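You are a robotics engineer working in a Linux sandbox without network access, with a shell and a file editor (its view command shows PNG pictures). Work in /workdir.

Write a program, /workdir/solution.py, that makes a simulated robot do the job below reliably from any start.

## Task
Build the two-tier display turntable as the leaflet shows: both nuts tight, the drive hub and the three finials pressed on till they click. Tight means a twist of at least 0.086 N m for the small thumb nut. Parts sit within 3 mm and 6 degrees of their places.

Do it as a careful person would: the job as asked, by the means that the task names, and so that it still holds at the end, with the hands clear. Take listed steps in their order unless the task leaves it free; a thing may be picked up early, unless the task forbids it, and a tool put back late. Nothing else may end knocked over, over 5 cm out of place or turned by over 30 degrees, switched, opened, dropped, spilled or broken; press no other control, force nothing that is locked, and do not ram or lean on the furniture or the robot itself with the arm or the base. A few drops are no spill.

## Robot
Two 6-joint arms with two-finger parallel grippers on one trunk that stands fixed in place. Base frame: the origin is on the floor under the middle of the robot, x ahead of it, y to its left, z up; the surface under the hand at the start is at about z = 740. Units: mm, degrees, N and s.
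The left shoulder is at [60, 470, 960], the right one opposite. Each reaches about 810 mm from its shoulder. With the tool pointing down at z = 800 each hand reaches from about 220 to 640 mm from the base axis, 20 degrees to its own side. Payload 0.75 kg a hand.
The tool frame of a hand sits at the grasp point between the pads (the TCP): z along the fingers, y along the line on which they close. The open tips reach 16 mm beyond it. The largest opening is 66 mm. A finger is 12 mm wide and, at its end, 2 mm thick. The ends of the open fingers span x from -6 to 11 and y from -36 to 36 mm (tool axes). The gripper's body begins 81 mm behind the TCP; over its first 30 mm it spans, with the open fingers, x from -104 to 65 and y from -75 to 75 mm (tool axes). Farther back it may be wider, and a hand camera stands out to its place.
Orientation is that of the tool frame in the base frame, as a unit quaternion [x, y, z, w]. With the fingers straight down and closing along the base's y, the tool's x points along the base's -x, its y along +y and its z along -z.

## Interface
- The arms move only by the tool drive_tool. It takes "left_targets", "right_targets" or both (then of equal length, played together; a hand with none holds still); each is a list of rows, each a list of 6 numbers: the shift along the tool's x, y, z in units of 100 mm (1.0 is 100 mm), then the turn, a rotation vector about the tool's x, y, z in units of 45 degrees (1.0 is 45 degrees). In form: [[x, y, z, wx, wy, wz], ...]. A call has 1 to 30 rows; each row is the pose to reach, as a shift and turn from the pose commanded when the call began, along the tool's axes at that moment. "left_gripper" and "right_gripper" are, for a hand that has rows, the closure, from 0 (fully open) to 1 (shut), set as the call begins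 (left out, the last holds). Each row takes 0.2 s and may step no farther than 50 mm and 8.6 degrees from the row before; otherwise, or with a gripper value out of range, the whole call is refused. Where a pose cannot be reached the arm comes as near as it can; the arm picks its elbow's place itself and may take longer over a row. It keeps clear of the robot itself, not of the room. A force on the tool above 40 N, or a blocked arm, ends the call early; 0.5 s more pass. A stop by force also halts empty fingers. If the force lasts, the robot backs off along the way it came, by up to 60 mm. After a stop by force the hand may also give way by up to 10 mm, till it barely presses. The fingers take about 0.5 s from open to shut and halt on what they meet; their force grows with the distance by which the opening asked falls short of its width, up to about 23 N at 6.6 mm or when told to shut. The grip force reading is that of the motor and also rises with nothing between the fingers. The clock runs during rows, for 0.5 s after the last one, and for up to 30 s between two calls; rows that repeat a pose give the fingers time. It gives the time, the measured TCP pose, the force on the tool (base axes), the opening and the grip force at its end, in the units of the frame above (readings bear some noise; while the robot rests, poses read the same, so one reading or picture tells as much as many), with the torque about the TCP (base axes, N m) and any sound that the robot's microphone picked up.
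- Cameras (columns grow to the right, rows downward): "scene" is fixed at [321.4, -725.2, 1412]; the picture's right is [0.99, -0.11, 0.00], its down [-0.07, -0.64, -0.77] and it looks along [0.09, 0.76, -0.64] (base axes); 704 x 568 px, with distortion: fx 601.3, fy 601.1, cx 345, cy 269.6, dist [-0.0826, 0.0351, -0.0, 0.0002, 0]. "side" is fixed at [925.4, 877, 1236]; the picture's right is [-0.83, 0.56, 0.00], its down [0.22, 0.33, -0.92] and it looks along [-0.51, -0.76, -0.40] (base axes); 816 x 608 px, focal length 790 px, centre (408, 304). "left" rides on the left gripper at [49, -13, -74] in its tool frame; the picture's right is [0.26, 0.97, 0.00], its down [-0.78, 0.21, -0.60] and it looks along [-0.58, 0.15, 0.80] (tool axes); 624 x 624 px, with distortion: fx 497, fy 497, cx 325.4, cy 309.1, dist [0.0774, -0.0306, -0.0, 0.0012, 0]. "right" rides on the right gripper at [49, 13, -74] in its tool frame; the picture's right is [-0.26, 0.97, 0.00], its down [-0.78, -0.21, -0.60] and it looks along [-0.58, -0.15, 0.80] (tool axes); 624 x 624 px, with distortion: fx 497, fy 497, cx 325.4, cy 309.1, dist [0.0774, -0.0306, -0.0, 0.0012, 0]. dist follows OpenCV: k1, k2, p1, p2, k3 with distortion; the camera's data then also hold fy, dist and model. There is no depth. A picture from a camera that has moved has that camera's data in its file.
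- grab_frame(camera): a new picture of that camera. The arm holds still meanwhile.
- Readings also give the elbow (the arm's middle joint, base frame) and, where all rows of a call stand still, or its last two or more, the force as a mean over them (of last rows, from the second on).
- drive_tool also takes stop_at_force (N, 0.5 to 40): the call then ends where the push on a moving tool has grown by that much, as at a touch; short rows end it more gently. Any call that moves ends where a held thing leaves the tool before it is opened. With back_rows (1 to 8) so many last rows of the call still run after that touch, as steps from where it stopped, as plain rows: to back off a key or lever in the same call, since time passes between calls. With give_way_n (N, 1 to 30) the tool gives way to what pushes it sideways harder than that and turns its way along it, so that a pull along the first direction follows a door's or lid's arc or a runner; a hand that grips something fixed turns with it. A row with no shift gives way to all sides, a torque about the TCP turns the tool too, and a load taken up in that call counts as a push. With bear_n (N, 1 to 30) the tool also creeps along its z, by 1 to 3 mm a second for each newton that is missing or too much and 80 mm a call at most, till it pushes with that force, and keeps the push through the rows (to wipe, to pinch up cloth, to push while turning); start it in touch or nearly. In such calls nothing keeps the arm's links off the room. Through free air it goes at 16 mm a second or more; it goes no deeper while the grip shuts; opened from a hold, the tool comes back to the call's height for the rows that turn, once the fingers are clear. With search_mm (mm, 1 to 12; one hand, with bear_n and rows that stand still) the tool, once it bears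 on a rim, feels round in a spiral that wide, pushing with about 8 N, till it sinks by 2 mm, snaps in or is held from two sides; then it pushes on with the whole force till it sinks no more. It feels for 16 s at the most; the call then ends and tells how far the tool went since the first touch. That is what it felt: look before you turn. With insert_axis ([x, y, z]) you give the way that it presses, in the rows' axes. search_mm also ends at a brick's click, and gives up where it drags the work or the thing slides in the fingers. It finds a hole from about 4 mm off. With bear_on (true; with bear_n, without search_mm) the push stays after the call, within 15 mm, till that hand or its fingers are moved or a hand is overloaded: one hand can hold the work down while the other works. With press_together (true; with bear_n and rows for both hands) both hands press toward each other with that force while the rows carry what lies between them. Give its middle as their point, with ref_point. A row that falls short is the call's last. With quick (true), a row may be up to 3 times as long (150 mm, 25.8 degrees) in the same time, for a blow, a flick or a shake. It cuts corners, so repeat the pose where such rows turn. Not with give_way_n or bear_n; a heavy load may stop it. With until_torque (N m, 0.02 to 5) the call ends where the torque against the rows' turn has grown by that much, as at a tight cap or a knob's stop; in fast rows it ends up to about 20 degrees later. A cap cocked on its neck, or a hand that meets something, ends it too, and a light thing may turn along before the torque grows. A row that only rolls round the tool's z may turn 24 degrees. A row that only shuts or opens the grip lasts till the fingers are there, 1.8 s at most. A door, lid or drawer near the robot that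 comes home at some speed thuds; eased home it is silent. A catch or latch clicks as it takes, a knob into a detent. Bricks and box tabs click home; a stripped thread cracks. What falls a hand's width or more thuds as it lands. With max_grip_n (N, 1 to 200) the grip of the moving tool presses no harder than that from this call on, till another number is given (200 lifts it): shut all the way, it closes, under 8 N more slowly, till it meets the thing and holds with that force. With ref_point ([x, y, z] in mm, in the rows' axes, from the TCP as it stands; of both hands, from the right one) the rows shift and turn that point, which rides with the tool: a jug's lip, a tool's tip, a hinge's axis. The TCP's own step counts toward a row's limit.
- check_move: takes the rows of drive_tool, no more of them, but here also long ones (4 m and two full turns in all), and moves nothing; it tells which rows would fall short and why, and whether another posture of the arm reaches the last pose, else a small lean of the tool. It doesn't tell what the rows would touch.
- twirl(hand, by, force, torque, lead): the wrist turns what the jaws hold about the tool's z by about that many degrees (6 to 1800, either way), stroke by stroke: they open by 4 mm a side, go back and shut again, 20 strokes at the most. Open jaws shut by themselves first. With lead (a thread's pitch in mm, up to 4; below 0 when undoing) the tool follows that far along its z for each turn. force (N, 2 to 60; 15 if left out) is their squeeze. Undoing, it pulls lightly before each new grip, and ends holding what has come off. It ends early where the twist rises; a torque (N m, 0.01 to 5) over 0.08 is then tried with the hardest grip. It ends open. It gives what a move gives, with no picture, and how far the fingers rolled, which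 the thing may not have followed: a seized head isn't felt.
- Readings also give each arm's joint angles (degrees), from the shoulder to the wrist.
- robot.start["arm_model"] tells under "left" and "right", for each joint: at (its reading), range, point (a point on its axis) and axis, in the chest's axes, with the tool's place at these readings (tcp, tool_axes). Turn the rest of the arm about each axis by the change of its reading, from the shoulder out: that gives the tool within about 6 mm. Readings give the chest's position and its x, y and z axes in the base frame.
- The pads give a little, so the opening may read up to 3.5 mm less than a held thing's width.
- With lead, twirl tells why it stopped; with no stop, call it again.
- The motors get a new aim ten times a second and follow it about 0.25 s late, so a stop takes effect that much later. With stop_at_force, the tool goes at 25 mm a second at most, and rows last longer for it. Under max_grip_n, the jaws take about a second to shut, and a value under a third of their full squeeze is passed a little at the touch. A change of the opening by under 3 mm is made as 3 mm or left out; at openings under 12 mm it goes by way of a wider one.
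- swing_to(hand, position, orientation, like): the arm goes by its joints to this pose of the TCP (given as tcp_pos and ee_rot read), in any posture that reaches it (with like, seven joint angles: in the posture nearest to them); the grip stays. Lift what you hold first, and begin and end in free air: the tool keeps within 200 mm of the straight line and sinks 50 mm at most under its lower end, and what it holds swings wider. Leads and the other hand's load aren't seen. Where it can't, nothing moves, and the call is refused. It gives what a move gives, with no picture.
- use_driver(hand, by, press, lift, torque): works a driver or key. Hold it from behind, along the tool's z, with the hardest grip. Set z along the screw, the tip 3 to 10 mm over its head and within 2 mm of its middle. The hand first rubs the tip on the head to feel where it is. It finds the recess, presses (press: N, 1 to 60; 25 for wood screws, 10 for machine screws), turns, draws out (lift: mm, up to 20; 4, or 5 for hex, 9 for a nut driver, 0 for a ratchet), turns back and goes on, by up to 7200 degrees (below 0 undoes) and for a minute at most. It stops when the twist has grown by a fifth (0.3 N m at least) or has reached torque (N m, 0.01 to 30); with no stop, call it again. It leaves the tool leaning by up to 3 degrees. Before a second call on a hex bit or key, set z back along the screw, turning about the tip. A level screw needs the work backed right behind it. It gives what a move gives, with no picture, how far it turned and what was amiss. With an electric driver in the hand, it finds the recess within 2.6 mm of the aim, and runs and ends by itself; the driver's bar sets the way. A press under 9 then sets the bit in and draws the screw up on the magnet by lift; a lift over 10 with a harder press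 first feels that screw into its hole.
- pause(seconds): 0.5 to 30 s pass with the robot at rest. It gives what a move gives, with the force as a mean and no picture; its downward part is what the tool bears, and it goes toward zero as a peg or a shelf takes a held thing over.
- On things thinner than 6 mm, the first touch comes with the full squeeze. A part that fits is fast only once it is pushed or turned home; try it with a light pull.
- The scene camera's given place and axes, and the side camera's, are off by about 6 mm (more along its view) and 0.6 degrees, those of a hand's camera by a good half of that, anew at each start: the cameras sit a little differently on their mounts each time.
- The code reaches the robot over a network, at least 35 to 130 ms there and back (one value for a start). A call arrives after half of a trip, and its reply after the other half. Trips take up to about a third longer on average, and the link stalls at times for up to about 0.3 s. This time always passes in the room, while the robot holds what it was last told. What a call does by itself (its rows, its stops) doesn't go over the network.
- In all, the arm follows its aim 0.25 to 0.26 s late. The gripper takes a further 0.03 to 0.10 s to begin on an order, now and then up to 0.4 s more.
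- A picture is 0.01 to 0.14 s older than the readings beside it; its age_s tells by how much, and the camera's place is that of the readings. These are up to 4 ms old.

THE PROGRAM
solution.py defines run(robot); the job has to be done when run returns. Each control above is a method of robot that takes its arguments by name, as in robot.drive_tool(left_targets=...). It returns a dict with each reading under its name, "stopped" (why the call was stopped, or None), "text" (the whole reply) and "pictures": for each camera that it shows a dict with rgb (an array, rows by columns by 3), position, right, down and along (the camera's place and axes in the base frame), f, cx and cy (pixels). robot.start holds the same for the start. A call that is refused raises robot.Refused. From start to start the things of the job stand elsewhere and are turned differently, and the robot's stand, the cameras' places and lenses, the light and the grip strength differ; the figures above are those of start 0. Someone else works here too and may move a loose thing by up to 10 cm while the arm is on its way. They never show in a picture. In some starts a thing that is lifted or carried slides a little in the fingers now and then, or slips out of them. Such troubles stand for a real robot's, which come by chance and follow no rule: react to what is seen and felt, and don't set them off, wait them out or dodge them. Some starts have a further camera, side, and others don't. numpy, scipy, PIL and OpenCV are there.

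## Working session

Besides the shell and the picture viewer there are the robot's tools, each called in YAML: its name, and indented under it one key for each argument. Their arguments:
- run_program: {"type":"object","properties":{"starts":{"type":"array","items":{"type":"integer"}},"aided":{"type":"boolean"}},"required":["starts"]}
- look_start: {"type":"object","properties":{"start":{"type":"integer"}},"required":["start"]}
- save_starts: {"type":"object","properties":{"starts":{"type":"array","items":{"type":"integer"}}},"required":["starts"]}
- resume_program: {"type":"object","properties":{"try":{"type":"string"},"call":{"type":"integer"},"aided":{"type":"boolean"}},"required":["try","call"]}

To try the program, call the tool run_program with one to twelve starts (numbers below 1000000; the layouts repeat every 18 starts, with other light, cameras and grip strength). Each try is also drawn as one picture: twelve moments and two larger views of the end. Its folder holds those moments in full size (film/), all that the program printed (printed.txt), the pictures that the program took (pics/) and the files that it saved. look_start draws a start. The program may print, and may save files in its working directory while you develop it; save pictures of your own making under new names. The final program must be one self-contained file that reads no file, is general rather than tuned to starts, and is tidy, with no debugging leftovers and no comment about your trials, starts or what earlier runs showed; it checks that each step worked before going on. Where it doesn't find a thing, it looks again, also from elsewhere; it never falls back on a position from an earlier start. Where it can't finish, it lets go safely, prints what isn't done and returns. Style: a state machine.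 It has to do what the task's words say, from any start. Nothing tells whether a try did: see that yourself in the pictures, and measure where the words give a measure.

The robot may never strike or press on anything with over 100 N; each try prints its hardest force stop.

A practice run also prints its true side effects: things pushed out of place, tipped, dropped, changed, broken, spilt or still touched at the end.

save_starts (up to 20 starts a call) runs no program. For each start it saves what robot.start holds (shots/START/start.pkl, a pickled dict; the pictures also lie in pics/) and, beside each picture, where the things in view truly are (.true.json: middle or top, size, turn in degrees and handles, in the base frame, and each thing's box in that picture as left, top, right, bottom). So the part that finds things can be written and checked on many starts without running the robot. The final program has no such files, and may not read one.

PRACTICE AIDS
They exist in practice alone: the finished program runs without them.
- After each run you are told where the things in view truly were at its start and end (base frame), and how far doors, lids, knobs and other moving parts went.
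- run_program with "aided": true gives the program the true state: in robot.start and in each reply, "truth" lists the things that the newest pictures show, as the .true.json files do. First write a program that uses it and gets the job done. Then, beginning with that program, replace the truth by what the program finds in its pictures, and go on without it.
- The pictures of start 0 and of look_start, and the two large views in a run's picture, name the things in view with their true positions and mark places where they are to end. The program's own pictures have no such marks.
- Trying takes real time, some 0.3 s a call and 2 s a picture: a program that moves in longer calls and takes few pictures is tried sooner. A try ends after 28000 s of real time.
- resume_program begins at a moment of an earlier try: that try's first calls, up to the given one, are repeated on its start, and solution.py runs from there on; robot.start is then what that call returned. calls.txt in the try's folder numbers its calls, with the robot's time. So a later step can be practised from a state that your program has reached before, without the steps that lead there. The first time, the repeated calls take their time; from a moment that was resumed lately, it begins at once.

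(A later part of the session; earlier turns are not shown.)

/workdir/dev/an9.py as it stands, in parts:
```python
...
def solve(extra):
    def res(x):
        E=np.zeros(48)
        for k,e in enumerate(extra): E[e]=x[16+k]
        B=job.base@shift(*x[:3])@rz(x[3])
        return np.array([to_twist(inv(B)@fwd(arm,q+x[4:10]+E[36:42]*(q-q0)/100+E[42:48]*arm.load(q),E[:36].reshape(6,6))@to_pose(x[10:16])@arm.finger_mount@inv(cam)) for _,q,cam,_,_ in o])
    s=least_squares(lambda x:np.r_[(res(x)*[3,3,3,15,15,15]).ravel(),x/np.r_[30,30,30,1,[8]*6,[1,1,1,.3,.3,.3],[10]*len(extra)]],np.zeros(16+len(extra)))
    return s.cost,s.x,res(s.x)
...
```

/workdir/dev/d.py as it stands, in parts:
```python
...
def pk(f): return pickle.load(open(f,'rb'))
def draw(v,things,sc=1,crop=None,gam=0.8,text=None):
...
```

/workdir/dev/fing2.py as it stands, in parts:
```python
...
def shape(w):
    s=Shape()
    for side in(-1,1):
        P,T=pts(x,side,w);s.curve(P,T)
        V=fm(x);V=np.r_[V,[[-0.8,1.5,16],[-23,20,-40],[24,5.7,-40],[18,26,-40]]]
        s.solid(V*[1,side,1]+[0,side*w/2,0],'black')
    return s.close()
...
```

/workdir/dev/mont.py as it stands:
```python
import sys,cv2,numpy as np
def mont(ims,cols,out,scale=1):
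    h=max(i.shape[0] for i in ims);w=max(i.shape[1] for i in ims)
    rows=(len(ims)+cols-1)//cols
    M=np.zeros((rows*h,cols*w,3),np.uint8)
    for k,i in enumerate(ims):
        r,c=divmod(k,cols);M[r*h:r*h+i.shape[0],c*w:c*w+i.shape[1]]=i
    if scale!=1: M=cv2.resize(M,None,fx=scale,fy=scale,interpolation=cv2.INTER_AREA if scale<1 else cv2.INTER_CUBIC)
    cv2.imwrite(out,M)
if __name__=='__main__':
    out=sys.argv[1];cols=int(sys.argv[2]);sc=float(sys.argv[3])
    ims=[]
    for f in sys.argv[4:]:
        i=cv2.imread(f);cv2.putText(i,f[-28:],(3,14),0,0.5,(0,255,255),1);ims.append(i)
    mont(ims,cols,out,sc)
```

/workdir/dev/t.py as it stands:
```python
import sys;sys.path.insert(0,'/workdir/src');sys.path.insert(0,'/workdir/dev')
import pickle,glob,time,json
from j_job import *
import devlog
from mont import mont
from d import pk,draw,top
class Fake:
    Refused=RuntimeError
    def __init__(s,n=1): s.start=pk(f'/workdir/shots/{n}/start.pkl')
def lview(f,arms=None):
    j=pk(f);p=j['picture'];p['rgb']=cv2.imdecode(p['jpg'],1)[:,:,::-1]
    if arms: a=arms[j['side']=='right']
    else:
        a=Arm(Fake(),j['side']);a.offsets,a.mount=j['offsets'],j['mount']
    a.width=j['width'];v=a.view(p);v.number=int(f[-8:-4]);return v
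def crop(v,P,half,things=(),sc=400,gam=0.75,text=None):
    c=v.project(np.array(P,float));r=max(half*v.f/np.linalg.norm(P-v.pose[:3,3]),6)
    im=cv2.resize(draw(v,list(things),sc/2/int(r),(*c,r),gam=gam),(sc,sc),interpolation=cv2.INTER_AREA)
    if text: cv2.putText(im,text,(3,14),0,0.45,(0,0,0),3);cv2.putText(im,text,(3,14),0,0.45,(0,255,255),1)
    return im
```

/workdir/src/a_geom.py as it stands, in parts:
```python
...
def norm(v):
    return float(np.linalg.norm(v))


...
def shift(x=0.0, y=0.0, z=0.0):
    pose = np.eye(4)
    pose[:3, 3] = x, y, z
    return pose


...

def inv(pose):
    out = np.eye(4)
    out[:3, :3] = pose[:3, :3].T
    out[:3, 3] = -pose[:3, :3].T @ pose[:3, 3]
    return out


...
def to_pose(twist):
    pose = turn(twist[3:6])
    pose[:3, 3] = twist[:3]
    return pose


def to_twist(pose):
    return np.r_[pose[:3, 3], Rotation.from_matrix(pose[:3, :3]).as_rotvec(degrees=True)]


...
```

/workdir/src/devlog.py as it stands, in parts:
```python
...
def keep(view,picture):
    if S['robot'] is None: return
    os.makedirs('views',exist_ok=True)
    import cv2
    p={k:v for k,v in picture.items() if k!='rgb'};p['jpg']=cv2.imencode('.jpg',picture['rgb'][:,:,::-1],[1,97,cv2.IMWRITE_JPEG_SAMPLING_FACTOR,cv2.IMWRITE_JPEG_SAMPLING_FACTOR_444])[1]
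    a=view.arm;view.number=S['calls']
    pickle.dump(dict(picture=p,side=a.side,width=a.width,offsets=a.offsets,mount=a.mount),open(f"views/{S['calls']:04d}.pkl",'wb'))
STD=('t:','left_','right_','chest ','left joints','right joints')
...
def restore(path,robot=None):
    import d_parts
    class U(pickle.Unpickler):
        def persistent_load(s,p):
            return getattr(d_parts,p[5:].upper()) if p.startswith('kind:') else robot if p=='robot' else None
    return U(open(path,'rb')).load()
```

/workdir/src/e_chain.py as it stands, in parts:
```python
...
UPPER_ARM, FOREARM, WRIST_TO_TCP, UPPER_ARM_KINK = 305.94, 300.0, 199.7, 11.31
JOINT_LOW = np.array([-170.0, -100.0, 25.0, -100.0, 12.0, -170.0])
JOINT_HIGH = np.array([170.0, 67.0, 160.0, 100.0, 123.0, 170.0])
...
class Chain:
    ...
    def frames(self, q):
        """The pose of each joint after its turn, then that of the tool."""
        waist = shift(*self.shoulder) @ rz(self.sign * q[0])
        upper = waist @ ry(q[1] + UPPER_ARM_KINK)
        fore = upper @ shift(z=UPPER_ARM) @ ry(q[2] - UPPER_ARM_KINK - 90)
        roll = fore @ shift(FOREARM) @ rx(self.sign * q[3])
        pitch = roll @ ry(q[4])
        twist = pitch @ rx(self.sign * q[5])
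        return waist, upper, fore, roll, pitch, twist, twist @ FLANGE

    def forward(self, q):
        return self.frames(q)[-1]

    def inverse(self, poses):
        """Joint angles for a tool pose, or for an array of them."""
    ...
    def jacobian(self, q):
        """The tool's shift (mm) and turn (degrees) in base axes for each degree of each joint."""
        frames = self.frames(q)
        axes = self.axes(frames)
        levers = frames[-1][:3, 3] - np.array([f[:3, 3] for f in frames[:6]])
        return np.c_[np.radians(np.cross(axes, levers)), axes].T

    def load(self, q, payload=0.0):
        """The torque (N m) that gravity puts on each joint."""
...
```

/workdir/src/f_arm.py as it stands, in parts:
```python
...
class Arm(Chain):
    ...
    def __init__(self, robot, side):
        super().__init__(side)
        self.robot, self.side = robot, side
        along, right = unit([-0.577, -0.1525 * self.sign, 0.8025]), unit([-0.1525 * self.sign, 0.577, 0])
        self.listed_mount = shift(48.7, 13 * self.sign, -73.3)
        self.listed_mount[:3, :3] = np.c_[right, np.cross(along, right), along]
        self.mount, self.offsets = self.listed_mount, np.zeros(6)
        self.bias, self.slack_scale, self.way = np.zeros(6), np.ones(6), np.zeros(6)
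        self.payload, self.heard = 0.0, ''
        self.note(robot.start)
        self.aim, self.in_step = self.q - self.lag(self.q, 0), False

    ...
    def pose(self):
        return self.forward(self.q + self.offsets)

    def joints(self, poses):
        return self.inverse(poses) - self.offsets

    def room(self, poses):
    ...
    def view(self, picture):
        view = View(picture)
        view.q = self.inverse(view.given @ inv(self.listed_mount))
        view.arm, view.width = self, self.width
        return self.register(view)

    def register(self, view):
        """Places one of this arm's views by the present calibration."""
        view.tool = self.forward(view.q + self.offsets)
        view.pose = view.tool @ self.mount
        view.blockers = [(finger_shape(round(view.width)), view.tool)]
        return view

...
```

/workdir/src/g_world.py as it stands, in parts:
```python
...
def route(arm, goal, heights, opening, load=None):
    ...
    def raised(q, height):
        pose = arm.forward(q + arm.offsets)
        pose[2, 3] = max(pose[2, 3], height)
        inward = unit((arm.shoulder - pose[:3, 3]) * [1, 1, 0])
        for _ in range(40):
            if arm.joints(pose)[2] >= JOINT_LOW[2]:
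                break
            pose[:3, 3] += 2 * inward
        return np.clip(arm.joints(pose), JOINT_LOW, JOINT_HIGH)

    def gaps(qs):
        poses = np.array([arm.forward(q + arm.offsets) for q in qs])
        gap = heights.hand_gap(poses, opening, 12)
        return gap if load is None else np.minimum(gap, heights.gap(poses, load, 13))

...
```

```bash
cd /workdir; export OMP_NUM_THREADS=1 OPENBLAS_NUM_THREADS=1; cat > dev/an13.py <<'E'
from t import *
job=devlog.restore('runs/011_start10/ck/0058.pkl');arm=job.arms[0];O=sorted(pk('dev/s10.pkl')[:34],key=lambda o:o[1][2])
L={o[4]:arm.load(o[1]) for o in O};Lm=np.mean(list(L.values()),0);JJ={o[4]:arm.jacobian(o[1]) for o in O}
def dls(J,e,lam,w):
    W=np.r_[1,1,1,w,w,w];J=J*W[:,None];return J.T@np.linalg.solve(J@J.T+lam**2*np.eye(6),e*W)
def true(q,x,mode,n):
    d=x[4:10]+np.r_[0,x[21:25],0]*(L[n]-Lm);c=np.r_[x[16:19],0,0,0];lam,w=np.exp(x[19])*.87,17.45*np.exp(x[20]);J=JJ[n]
    if mode=='read': return q+d+dls(J,c,lam,w)
    if mode=='clipn':
        s=dls(J,c,0.01,17);return q+d+s*min(1,np.exp(x[19])*12/norm(s))
    if mode=='tanh':
        s=dls(J,c,0.01,17);m=np.exp(x[19])*12;return q+d+s*m*np.tanh(norm(s)/m)/norm(s)
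    if mode=='true':
        t=q+d+dls(J,c,lam,w);return q+d+dls(arm.jacobian(t),c,lam,w)
    if mode=='gen':
        s=dls(J,c,0.01,17);return q+d+s+x[25:31]*(30/(q[2]-11.3))**2
for mode in ('read','clipn','tanh','true','gen'):
  def res(x,o):
    B=shift(490,-9,761)@shift(*x[:3])@rz(x[3])
    return np.array([to_twist(inv(B)@arm.forward(true(q,x,mode,n))@to_pose(x[10:16])@arm.finger_mount@inv(cam)) for _,q,cam,_,n in o])
  x0=np.zeros(31);x0[4:10]=[1.2,.3,.3,-7,3.5,5];x0[16:19]=[6,-11,0];x0[10:16]=[.7,0,-1.2,0,.33,0]
  s=least_squares(lambda x:np.r_[(res(x,O)*[3,3,3,15,15,15]).ravel(),(x-x0)/np.r_[[3]*3,1,[8]*6,[1,1,1,.3,.3,.3],30,30,30,3,3,[3]*10]],x0,max_nfev=15,x_scale='jac')
  print(mode,round(s.cost),res(s.x,O).std(0),s.x[:4],s.x[4:])
  if mode=='clipn':
    for o,r in zip(O,res(s.x,O)): print(o[1].round(0),r)
E
timeout 400 python -u dev/an13.py
```

```text
read 594 [0.57 1.18 1.19 0.11 0.09 0.07] [  4.8   -5.54 -10.42   0.13] [  1.73   0.35   0.02  -6.99   3.69   5.04   1.17  -0.43  -1.36   0.03   0.34   0.    16.09 -12.83 -10.62  -2.95   0.67  -0.08   0.38   0.34   0.25   0.     0.     0.     0.     0.     0.  ]
clipn 357 [0.69 0.66 0.6  0.09 0.1  0.15] [ 2.21 -3.38 -7.81  0.76] [  1.08   0.18   0.54  -7.     3.44   5.07   0.99  -0.38  -0.99   0.1    0.38   0.     8.33 -16.52  -7.34   0.01  -0.    -0.04   0.35   0.44   0.25   0.     0.     0.     0.     0.     0.  ]
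[ 35.  50.  31.  40.  71. 118.] [-0.88 -1.17 -0.77  0.14  0.06 -0.33]
[ 41.  48.  32.  17.  65. 157.] [-1.03 -0.7  -0.51  0.14 -0.12 -0.35]
[ 42.  48.  33.  -0.  99. -69.] [-1.35 -1.19 -0.26  0.12 -0.02 -0.49]
[55. 54. 35. -0. 90. 40.] [-2.29  0.53  1.85 -0.04  0.09 -0.25]
[ 41.  51.  42.   0.  87. -64.] [-0.39 -0.83 -0.58 -0.01 -0.08 -0.19]
[ 37.  52.  42.  34.  64. 117.] [ 0.28 -1.2  -0.98 -0.03  0.07 -0.04]
[64. 47. 42. -0. 84. 60.] [-0.19  1.74  1.42 -0.15 -0.05  0.15]
[ 40.  50.  43.  26.  56. 136.] [ 0.49 -0.36 -0.69 -0.09  0.01  0.03]
[ 49.  42.  45.   5.  97. -15.] [ 0.88 -0.12  0.01  0.05 -0.02  0.04]
[ 46.  41.  46.   3.  96. -33.] [ 1.01  0.27  0.22  0.01 -0.04  0.03]
[ 34.  39.  48.  -3. 100. -27.] [ 0.33  0.06  0.1  -0.16  0.45 -0.1 ]
[  58.   49.   48.  -33.   71. -103.] [-0.19  0.37 -0.01 -0.1   0.11  0.05]
[ 36.  48.  48.  43.  58. 110.] [ 0.41 -0.06 -0.79 -0.14  0.06  0.09]
[ 36.  48.  50.  42.  58. 111.] [ 0.93  0.57  0.1  -0.13  0.04  0.17]
[ 42.  45.  52.  18.  48. 154.] [ 0.98  0.52 -0.11 -0.06 -0.13  0.19]
[68. 42. 58. -8. 71. 68.] [ 0.26 -0.15  0.19 -0.12 -0.04  0.14]
[  57.   43.   60.  -38.   59. -108.] [-0.02  0.14  0.33 -0.1   0.12 -0.  ]
[ 47.  40.  62.   7.  74. -17.] [ 0.24  0.45  0.1   0.04 -0.    0.07]
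[ 39.  33.  64.   7.  80. -55.] [ 0.73  0.66 -0.73 -0.05 -0.02  0.01]
[62. 34. 65.  1. 71. 45.] [ 0.6  -0.11  0.57 -0.02 -0.09  0.14]
[62. 33. 67.  1. 70. 45.] [ 0.51 -0.01 -0.32 -0.03 -0.06  0.11]
[ 46.  36.  68.  -0.  72. -20.] [ 0.14  0.28  0.57 -0.03  0.05  0.03]
[ 48.  28.  72.   7.  76. -16.] [ 0.23  0.45 -0.34  0.06  0.03  0.03]
[ 35.  27.  78.  14.  66. -61.] [ 0.01  0.58 -0.44 -0.06  0.03  0.01]
[ 67.  31.  78. -14.  62.  58.] [ 0.07 -0.75  0.45 -0.11 -0.06  0.09]
[66. 29. 80. -7. 58. 53.] [ 0.46 -0.45  0.52 -0.05 -0.09  0.08]
[ 40.  21.  87.  12.  61. -41.] [-0.1   0.83 -0.21  0.04  0.07  0.02]
[ 31.  25.  87.  16.  60. -66.] [-0.58  0.43 -0.7  -0.12  0.02 -0.04]
[53. 21. 87.  6. 59.  4.] [-0.07  0.37  0.23  0.12  0.02  0.09]
[53. 21. 88.  6. 60.  5.] [-0.11  0.08  0.2   0.13  0.01  0.1 ]
[61. 21. 95. -4. 48. 33.] [ 0.13 -0.31  0.66  0.06 -0.04  0.13]
[ 51.   7. 101.  -1.  81.  -8.] [-0.33 -1.34 -0.24 -0.07 -0.01 -0.06]
[ 46.  15. 103.   5.  46. -17.] [-0.61 -0.16 -0.03  0.01  0.02  0.03]
[ 45.  14. 105.  12.  42. -22.] [-0.52  0.52  0.07  0.06  0.    0.06]
tanh 399 [0.66 0.96 0.64 0.09 0.1  0.12] [ 2.35 -3.47 -7.04  0.72] [  1.16  -0.26   0.94  -7.01   3.45   5.09   1.32  -0.39  -1.93   0.1    0.4    0.    11.29 -18.9  -10.03   0.43  -0.     0.03   0.05   0.46   0.49   0.     0.     0.     0.     0.     0.  ]
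true 922 [0.47 1.43 1.07 0.12 0.13 0.27] [-5.82  2.64  9.48  1.48] [ -0.09   0.53   0.37  -7.04   3.16   4.93   0.97  -0.2   -0.82   0.09   0.35   0.   -10.12 -18.43  13.2    0.03   2.53  -0.11   0.48   0.94   0.23   0.     0.     0.     0.     0.     0.  ]
gen 221 [0.33 0.68 0.51 0.1  0.1  0.05] [ 1.67 -1.91  1.58  0.05] [ 2.03  0.36  0.16 -6.97  3.52  5.09  0.72 -0.1  -0.32  0.03  0.38  0.   13.88 -7.96  1.2  -0.   -0.    0.02 -0.05  0.1   0.54 -0.18 -0.33  0.13 -0.01  0.2  -0.08]
```

```bash
cd /workdir; export OMP_NUM_THREADS=1 OPENBLAS_NUM_THREADS=1; cat > dev/v1.py <<'E'
from t import *
ims=[]
for f in sorted(glob.glob('runs/011_start1/views/*.pkl'))[:12]:
    v=lview(f);ims.append(draw(v,[],text=f[-8:-4]))
mont(ims,4,'dev/v/a.png',0.75)
E
python dev/v1.py; cat runs/011_start1/log.txt | head -60
```

```text
[16 23s 21r] fingers [[ 1.38 -1.62 -2.31  0.06  0.07 -0.25  0.97]
 [ 1.37 -1.61 -2.35  0.08  0.08 -0.24  0.97]
 [ 1.37 -1.63 -2.29  0.07  0.04 -0.26  0.96]
 [ 1.38 -1.63 -2.35  0.07  0.08 -0.26  0.89]
 [ 1.38 -1.62 -2.32  0.09  0.08 -0.25  0.89]
 [ 1.39 -1.62 -2.4   0.1   0.07 -0.26  0.85]]
[29 43s 38r] fingers [[ 3.19 -1.08 -8.26  0.08 -0.26 -0.04  0.95]
 [ 3.19 -1.07 -8.27  0.06 -0.26 -0.05  0.85]
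 [ 3.17 -1.06 -8.24  0.08 -0.27 -0.02  0.81]
 [ 3.19 -1.07 -8.28  0.06 -0.22 -0.04  0.78]
 [ 3.17 -1.06 -8.22  0.05 -0.19 -0.03  0.74]
 [ 3.19 -1.07 -8.27  0.05 -0.24 -0.05  0.64]]
[29 43s 40r] base [496.11  81.07 756.16  -0.24   0.68  -1.78] 0.704979052504061
[31 48s 44r] base view right [ 49.82  49.47  36.2    0.04  94.24 -24.99] 0.74 1013 [490.45  86.15 758.02  -0.19   1.03  -1.44]
[33 50s 46r] base view right [ 42.69  41.76  55.26   5.61  77.83 -48.11] 0.72 1003 [490.85  88.51 759.16   0.13   1.3   -1.47]
[35 52s 48r] base view right [ 34.75  47.92  49.73  15.46  77.22 -72.99] 0.68 968 [490.51  91.14 761.32   0.31   1.48  -1.32]
[37 55s 51r] base view right [51.83 28.04 85.03  3.3  51.33 -9.77] 0.72 942 [492.91  85.01 756.58  -0.12   1.21  -1.73]
[39 58s 54r] base view right [58.13 38.05 62.04 -2.22 72.36 13.94] 0.74 972 [491.69  82.98 756.48  -0.38   0.95  -1.71]
[41 60s 56r] base view right [63.05 16.86 93.47 -5.95 54.66 20.86] 0.72 984 [493.43  80.45 754.72  -0.32   0.93  -1.88]
[43 63s 59r] base view right [ 68.85  49.97  45.22 -13.28  75.73  56.21] 0.73 961 [491.89  80.03 756.19  -0.46   0.74  -1.82]
[46 70s 65r] base view left [ 35.16   7.88 115.21   9.97  42.69 -31.54] 0.74 917 [491.45  92.04 761.83  -1.44   1.54   2.04]
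[48 74s 68r] base view left [ 55.4   50.94  46.06 -39.16  91.68 -77.49] 0.76 895 [485.2   91.44 756.93  -1.53   1.91   1.6 ]
[50 78s 71r] base view left [ 43.27  48.55  43.95 -11.52  97.43 -47.14] 0.74 989 [486.03  88.53 760.8   -1.47   1.64   1.3 ]
[52 82s 74r] base view left [  50.56   30.04   85.34  -43.41   46.3  -103.62] 0.76 943 [487.43  93.58 757.95  -1.35   1.97   2.19]
[54 86s 78r] base view left [  17.86   44.66   54.46   15.45   84.64 -104.3 ] 0.69 953 [490.28  84.49 770.59  -2.1    1.46   1.24]
[56 91s 82r] base view left [50.53 41.03 61.48  0.07 77.44 50.48] 0.77 966 [485.36  93.42 758.46  -0.8    1.71   1.53]
[58 95s 85r] base view left [ 30.44  33.04  79.01  39.94  44.49 112.18] 0.75 914 [486.81  87.71 764.21  -1.43   2.12   1.12]
[58 95s 86r] calibrated 15 rms 0.73 [491.92  90.91 760.36   0.     0.     0.02] [[ 0.55  0.12  0.04 -1.95 -0.82 -0.52]
 [ 0.14 -0.31 -0.58  0.12  0.44  0.  ]
 [ 0.3  -0.07  0.24 -0.69 -1.28 -1.24]
 [ 0.69  0.29 -1.32 -0.16  0.34 -0.01]]
```

View /workdir/dev/v/a.png

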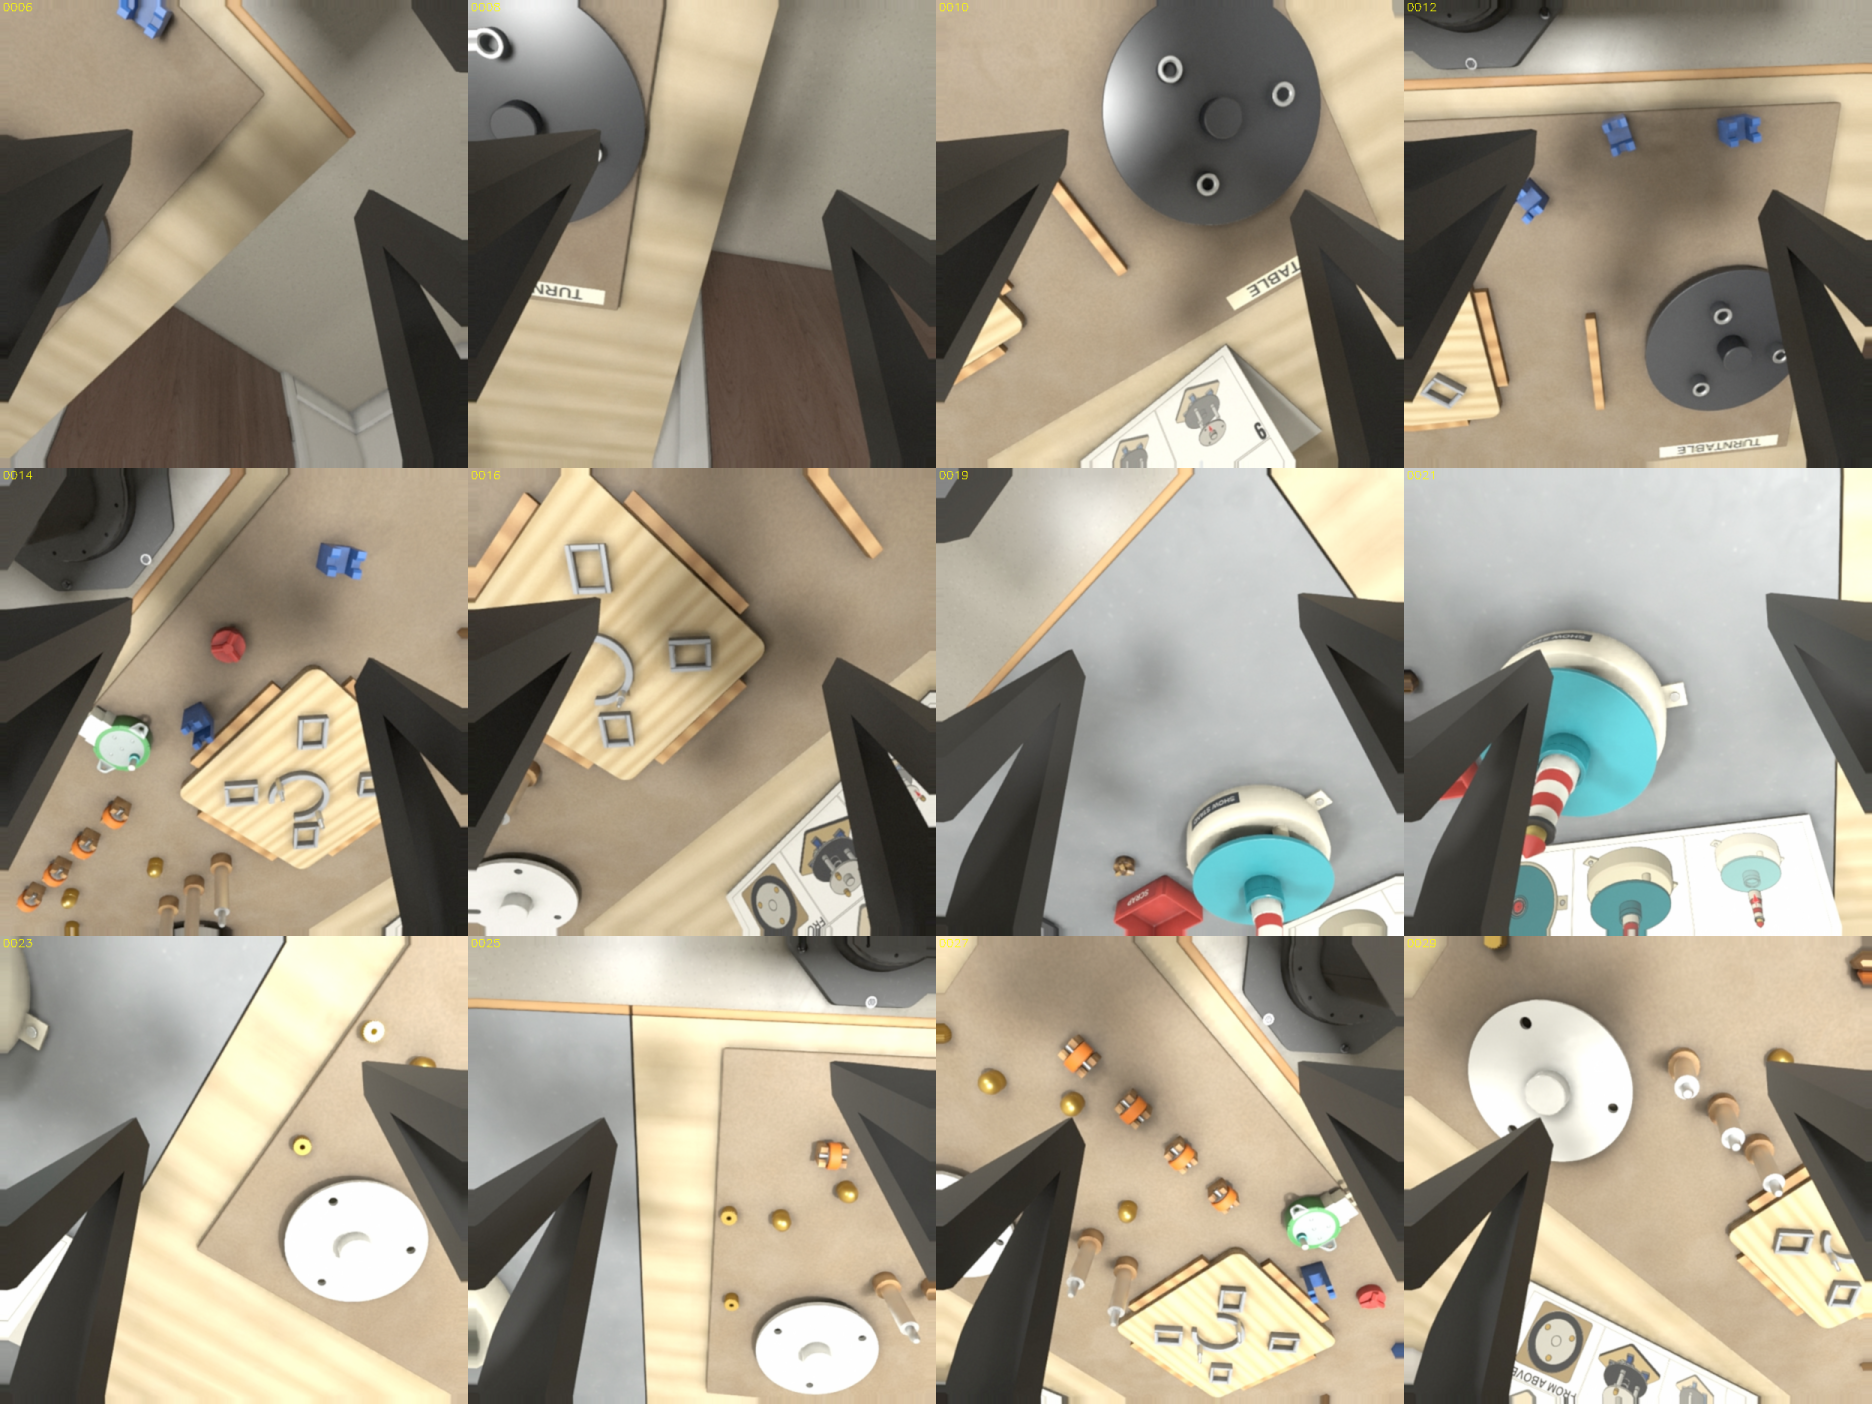

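```bash
cd /workdir; export OMP_NUM_THREADS=1 OPENBLAS_NUM_THREADS=1; python - <<'E'
import re
def sub(f,a,b,n=1):
    s=open(f).read();assert a in s,(f,a);open(f,'w').write(s.replace(a,b) if n==0 else s.replace(a,b,n))
sub('src/a_geom.py','''    pose = np.eye(4)
    pose[j, j], pose[j, k], pose[k, j], pose[k, k] = c, -s, s, c
    return pose''','''    pose = np.zeros(np.shape(angle) + (4, 4))
    pose[..., j, j], pose[..., j, k], pose[..., k, j], pose[..., k, k] = c, -s, s, c
    pose[..., i, i] = pose[..., 3, 3] = 1
    return pose''')
sub('src/a_geom.py','''def inv(pose):
    out = np.eye(4)
    out[:3, :3] = pose[:3, :3].T
    out[:3, 3] = -pose[:3, :3].T @ pose[:3, 3]
    return out
''','''def inv(pose):
    return np.linalg.inv(pose)
''')
sub('src/a_geom.py','''    return np.r_[pose[:3, 3], Rotation.from_matrix(pose[:3, :3]).as_rotvec(degrees=True)]''','''    return np.concatenate([pose[..., :3, 3], Rotation.from_matrix(pose[..., :3, :3]).as_rotvec(degrees=True)], -1)''')
sub('src/e_chain.py','''        waist = shift''','''        q = np.transpose(q)
        waist = shift''')
sub('src/e_chain.py','JOINT_LOW = np.array([-170.0, -100.0, 25.0,','JOINT_LOW = np.array([-170.0, -100.0, 31.0,')
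sub('src/f_arm.py','''        self.mount, self.offsets = self.listed_mount, np.zeros(6)
''','''        self.finger_mount = self.mount = self.listed_mount
        self.offsets, self.drift, self.footing = np.zeros(6), np.zeros(3), np.eye(4)
''')
sub('src/f_arm.py','''        return self.forward(self.q + self.offsets)

    def joints(self, poses):
        return self.inverse(poses) - self.offsets
''','''        return self.tool(self.q)

    def excess(self, q):
        """How far the true joint angles lie from the read ones: fixed offsets, and a drift of the tool."""
        q = np.clip(q, JOINT_LOW - 3, JOINT_HIGH + 3)
        return self.offsets + 100 * (self.inverse(shift(*self.drift / 100) @ self.forward(q)) - q)

    def tool(self, q):
        return self.footing @ self.forward(q + self.excess(q))

    def joints(self, poses):
        q = true = self.inverse(inv(self.footing) @ poses)
        for _ in range(8 if true.ndim == 1 else 3):
            q = true - self.excess(q)
        return q
''')
sub('src/f_arm.py','view.tool = self.forward(view.q + self.offsets)','view.tool = self.tool(view.q)')
sub('src/g_world.py','pose = arm.forward(q + arm.offsets)','pose = arm.tool(q)')
sub('src/g_world.py','poses = np.array([arm.forward(q + arm.offsets) for q in qs])','poses = arm.tool(qs)')
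sub('src/devlog.py','offsets=a.offsets,mount=a.mount','offsets=a.offsets,mount=a.mount,drift=a.drift,footing=a.footing,balance=view.balance')
sub('dev/t.py',"a.offsets,a.mount=j['offsets'],j['mount']","a.offsets,a.mount,a.drift,a.footing=j['offsets'],j['mount'],j.get('drift',a.drift),j.get('footing',a.footing)")
E
cat > dev/v2.py <<'E'
from t import *
ims=[]
for run,ns in (('011_start1',(14,25,27,29)),('011_start10',(23,25,27,29)),('011_start8',(14,16,27,29))):
  dy={'1':0,'10':-100,'8':200}[run[9:]]
  for n in ns:
    f=f'runs/{run}/views/{n:04d}.pkl'
    try: v=lview(f)
    except Exception as e: print(e);continue
    ims.append(crop(v,np.array([505,-110+dy,790.]),110,sc=450,text=f'{run} {n}',gam=1))
mont(ims,4,'dev/v/a.png')
E
ls runs/011_start10/views runs/011_start8/views; python dev/v2.py
```

```text
runs/011_start10/views:
0006.pkl
0008.pkl
0010.pkl
0012.pkl
0014.pkl
0016.pkl
0019.pkl
0021.pkl
0023.pkl
0025.pkl
0027.pkl
0029.pkl
0031.pkl
0033.pkl
0035.pkl
0037.pkl
0039.pkl
0041.pkl
0043.pkl
0046.pkl
0048.pkl
0050.pkl
0052.pkl
0054.pkl
0056.pkl
0058.pkl

runs/011_start8/views:
0006.pkl
0008.pkl
0010.pkl
0012.pkl
0014.pkl
0016.pkl
0019.pkl
0021.pkl
0023.pkl
0025.pkl
0027.pkl
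0029.pkl
```

View /workdir/dev/v/a.png

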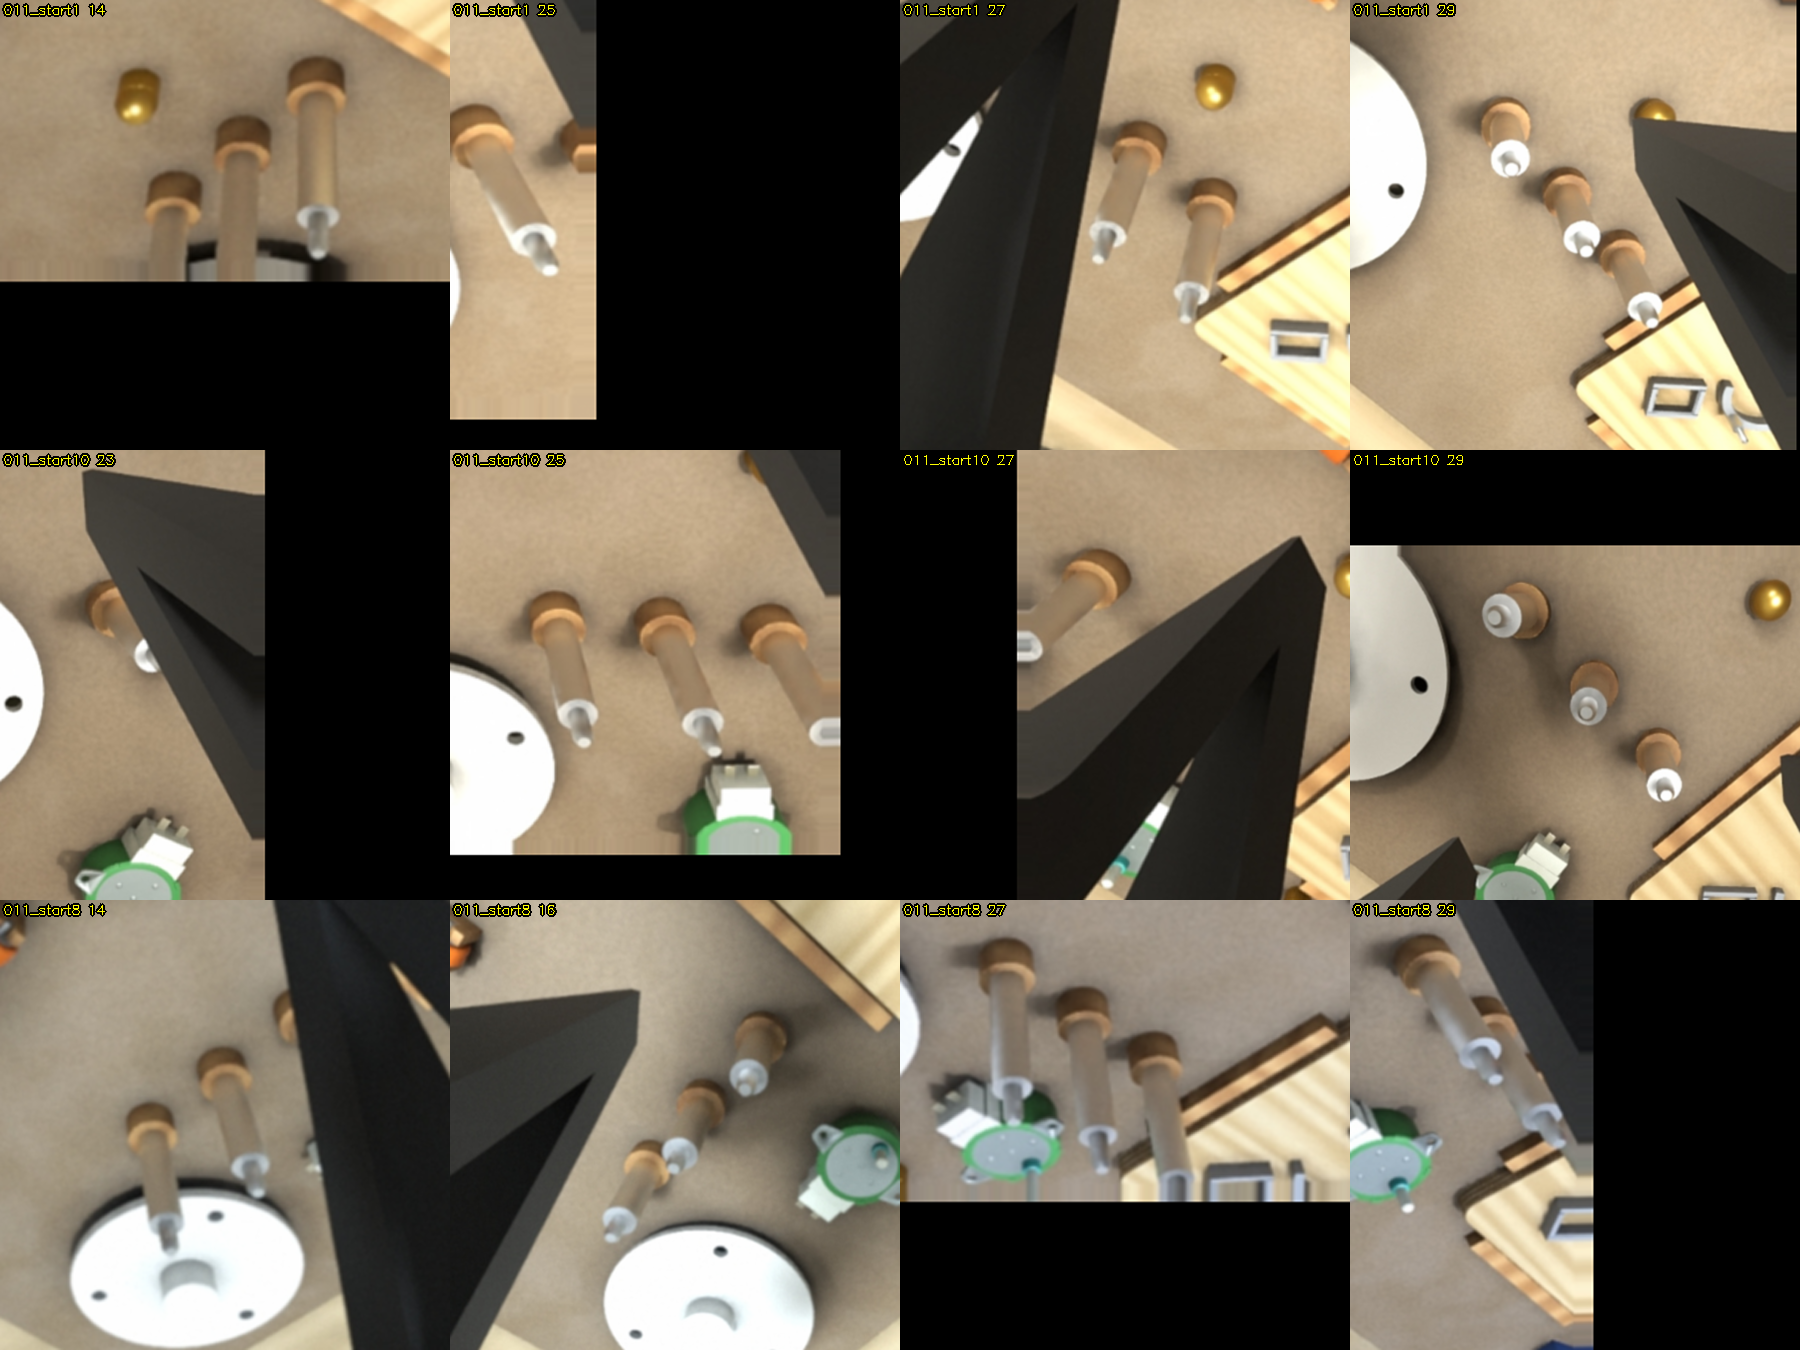

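```bash
cd /workdir; python dev/mont.py dev/v/a.png 2 1 shots/1/pics/000_scene.png shots/8/pics/000_scene.png shots/10/pics/000_scene.png start0/pics/000_side.png
```

```text
(no output)
```

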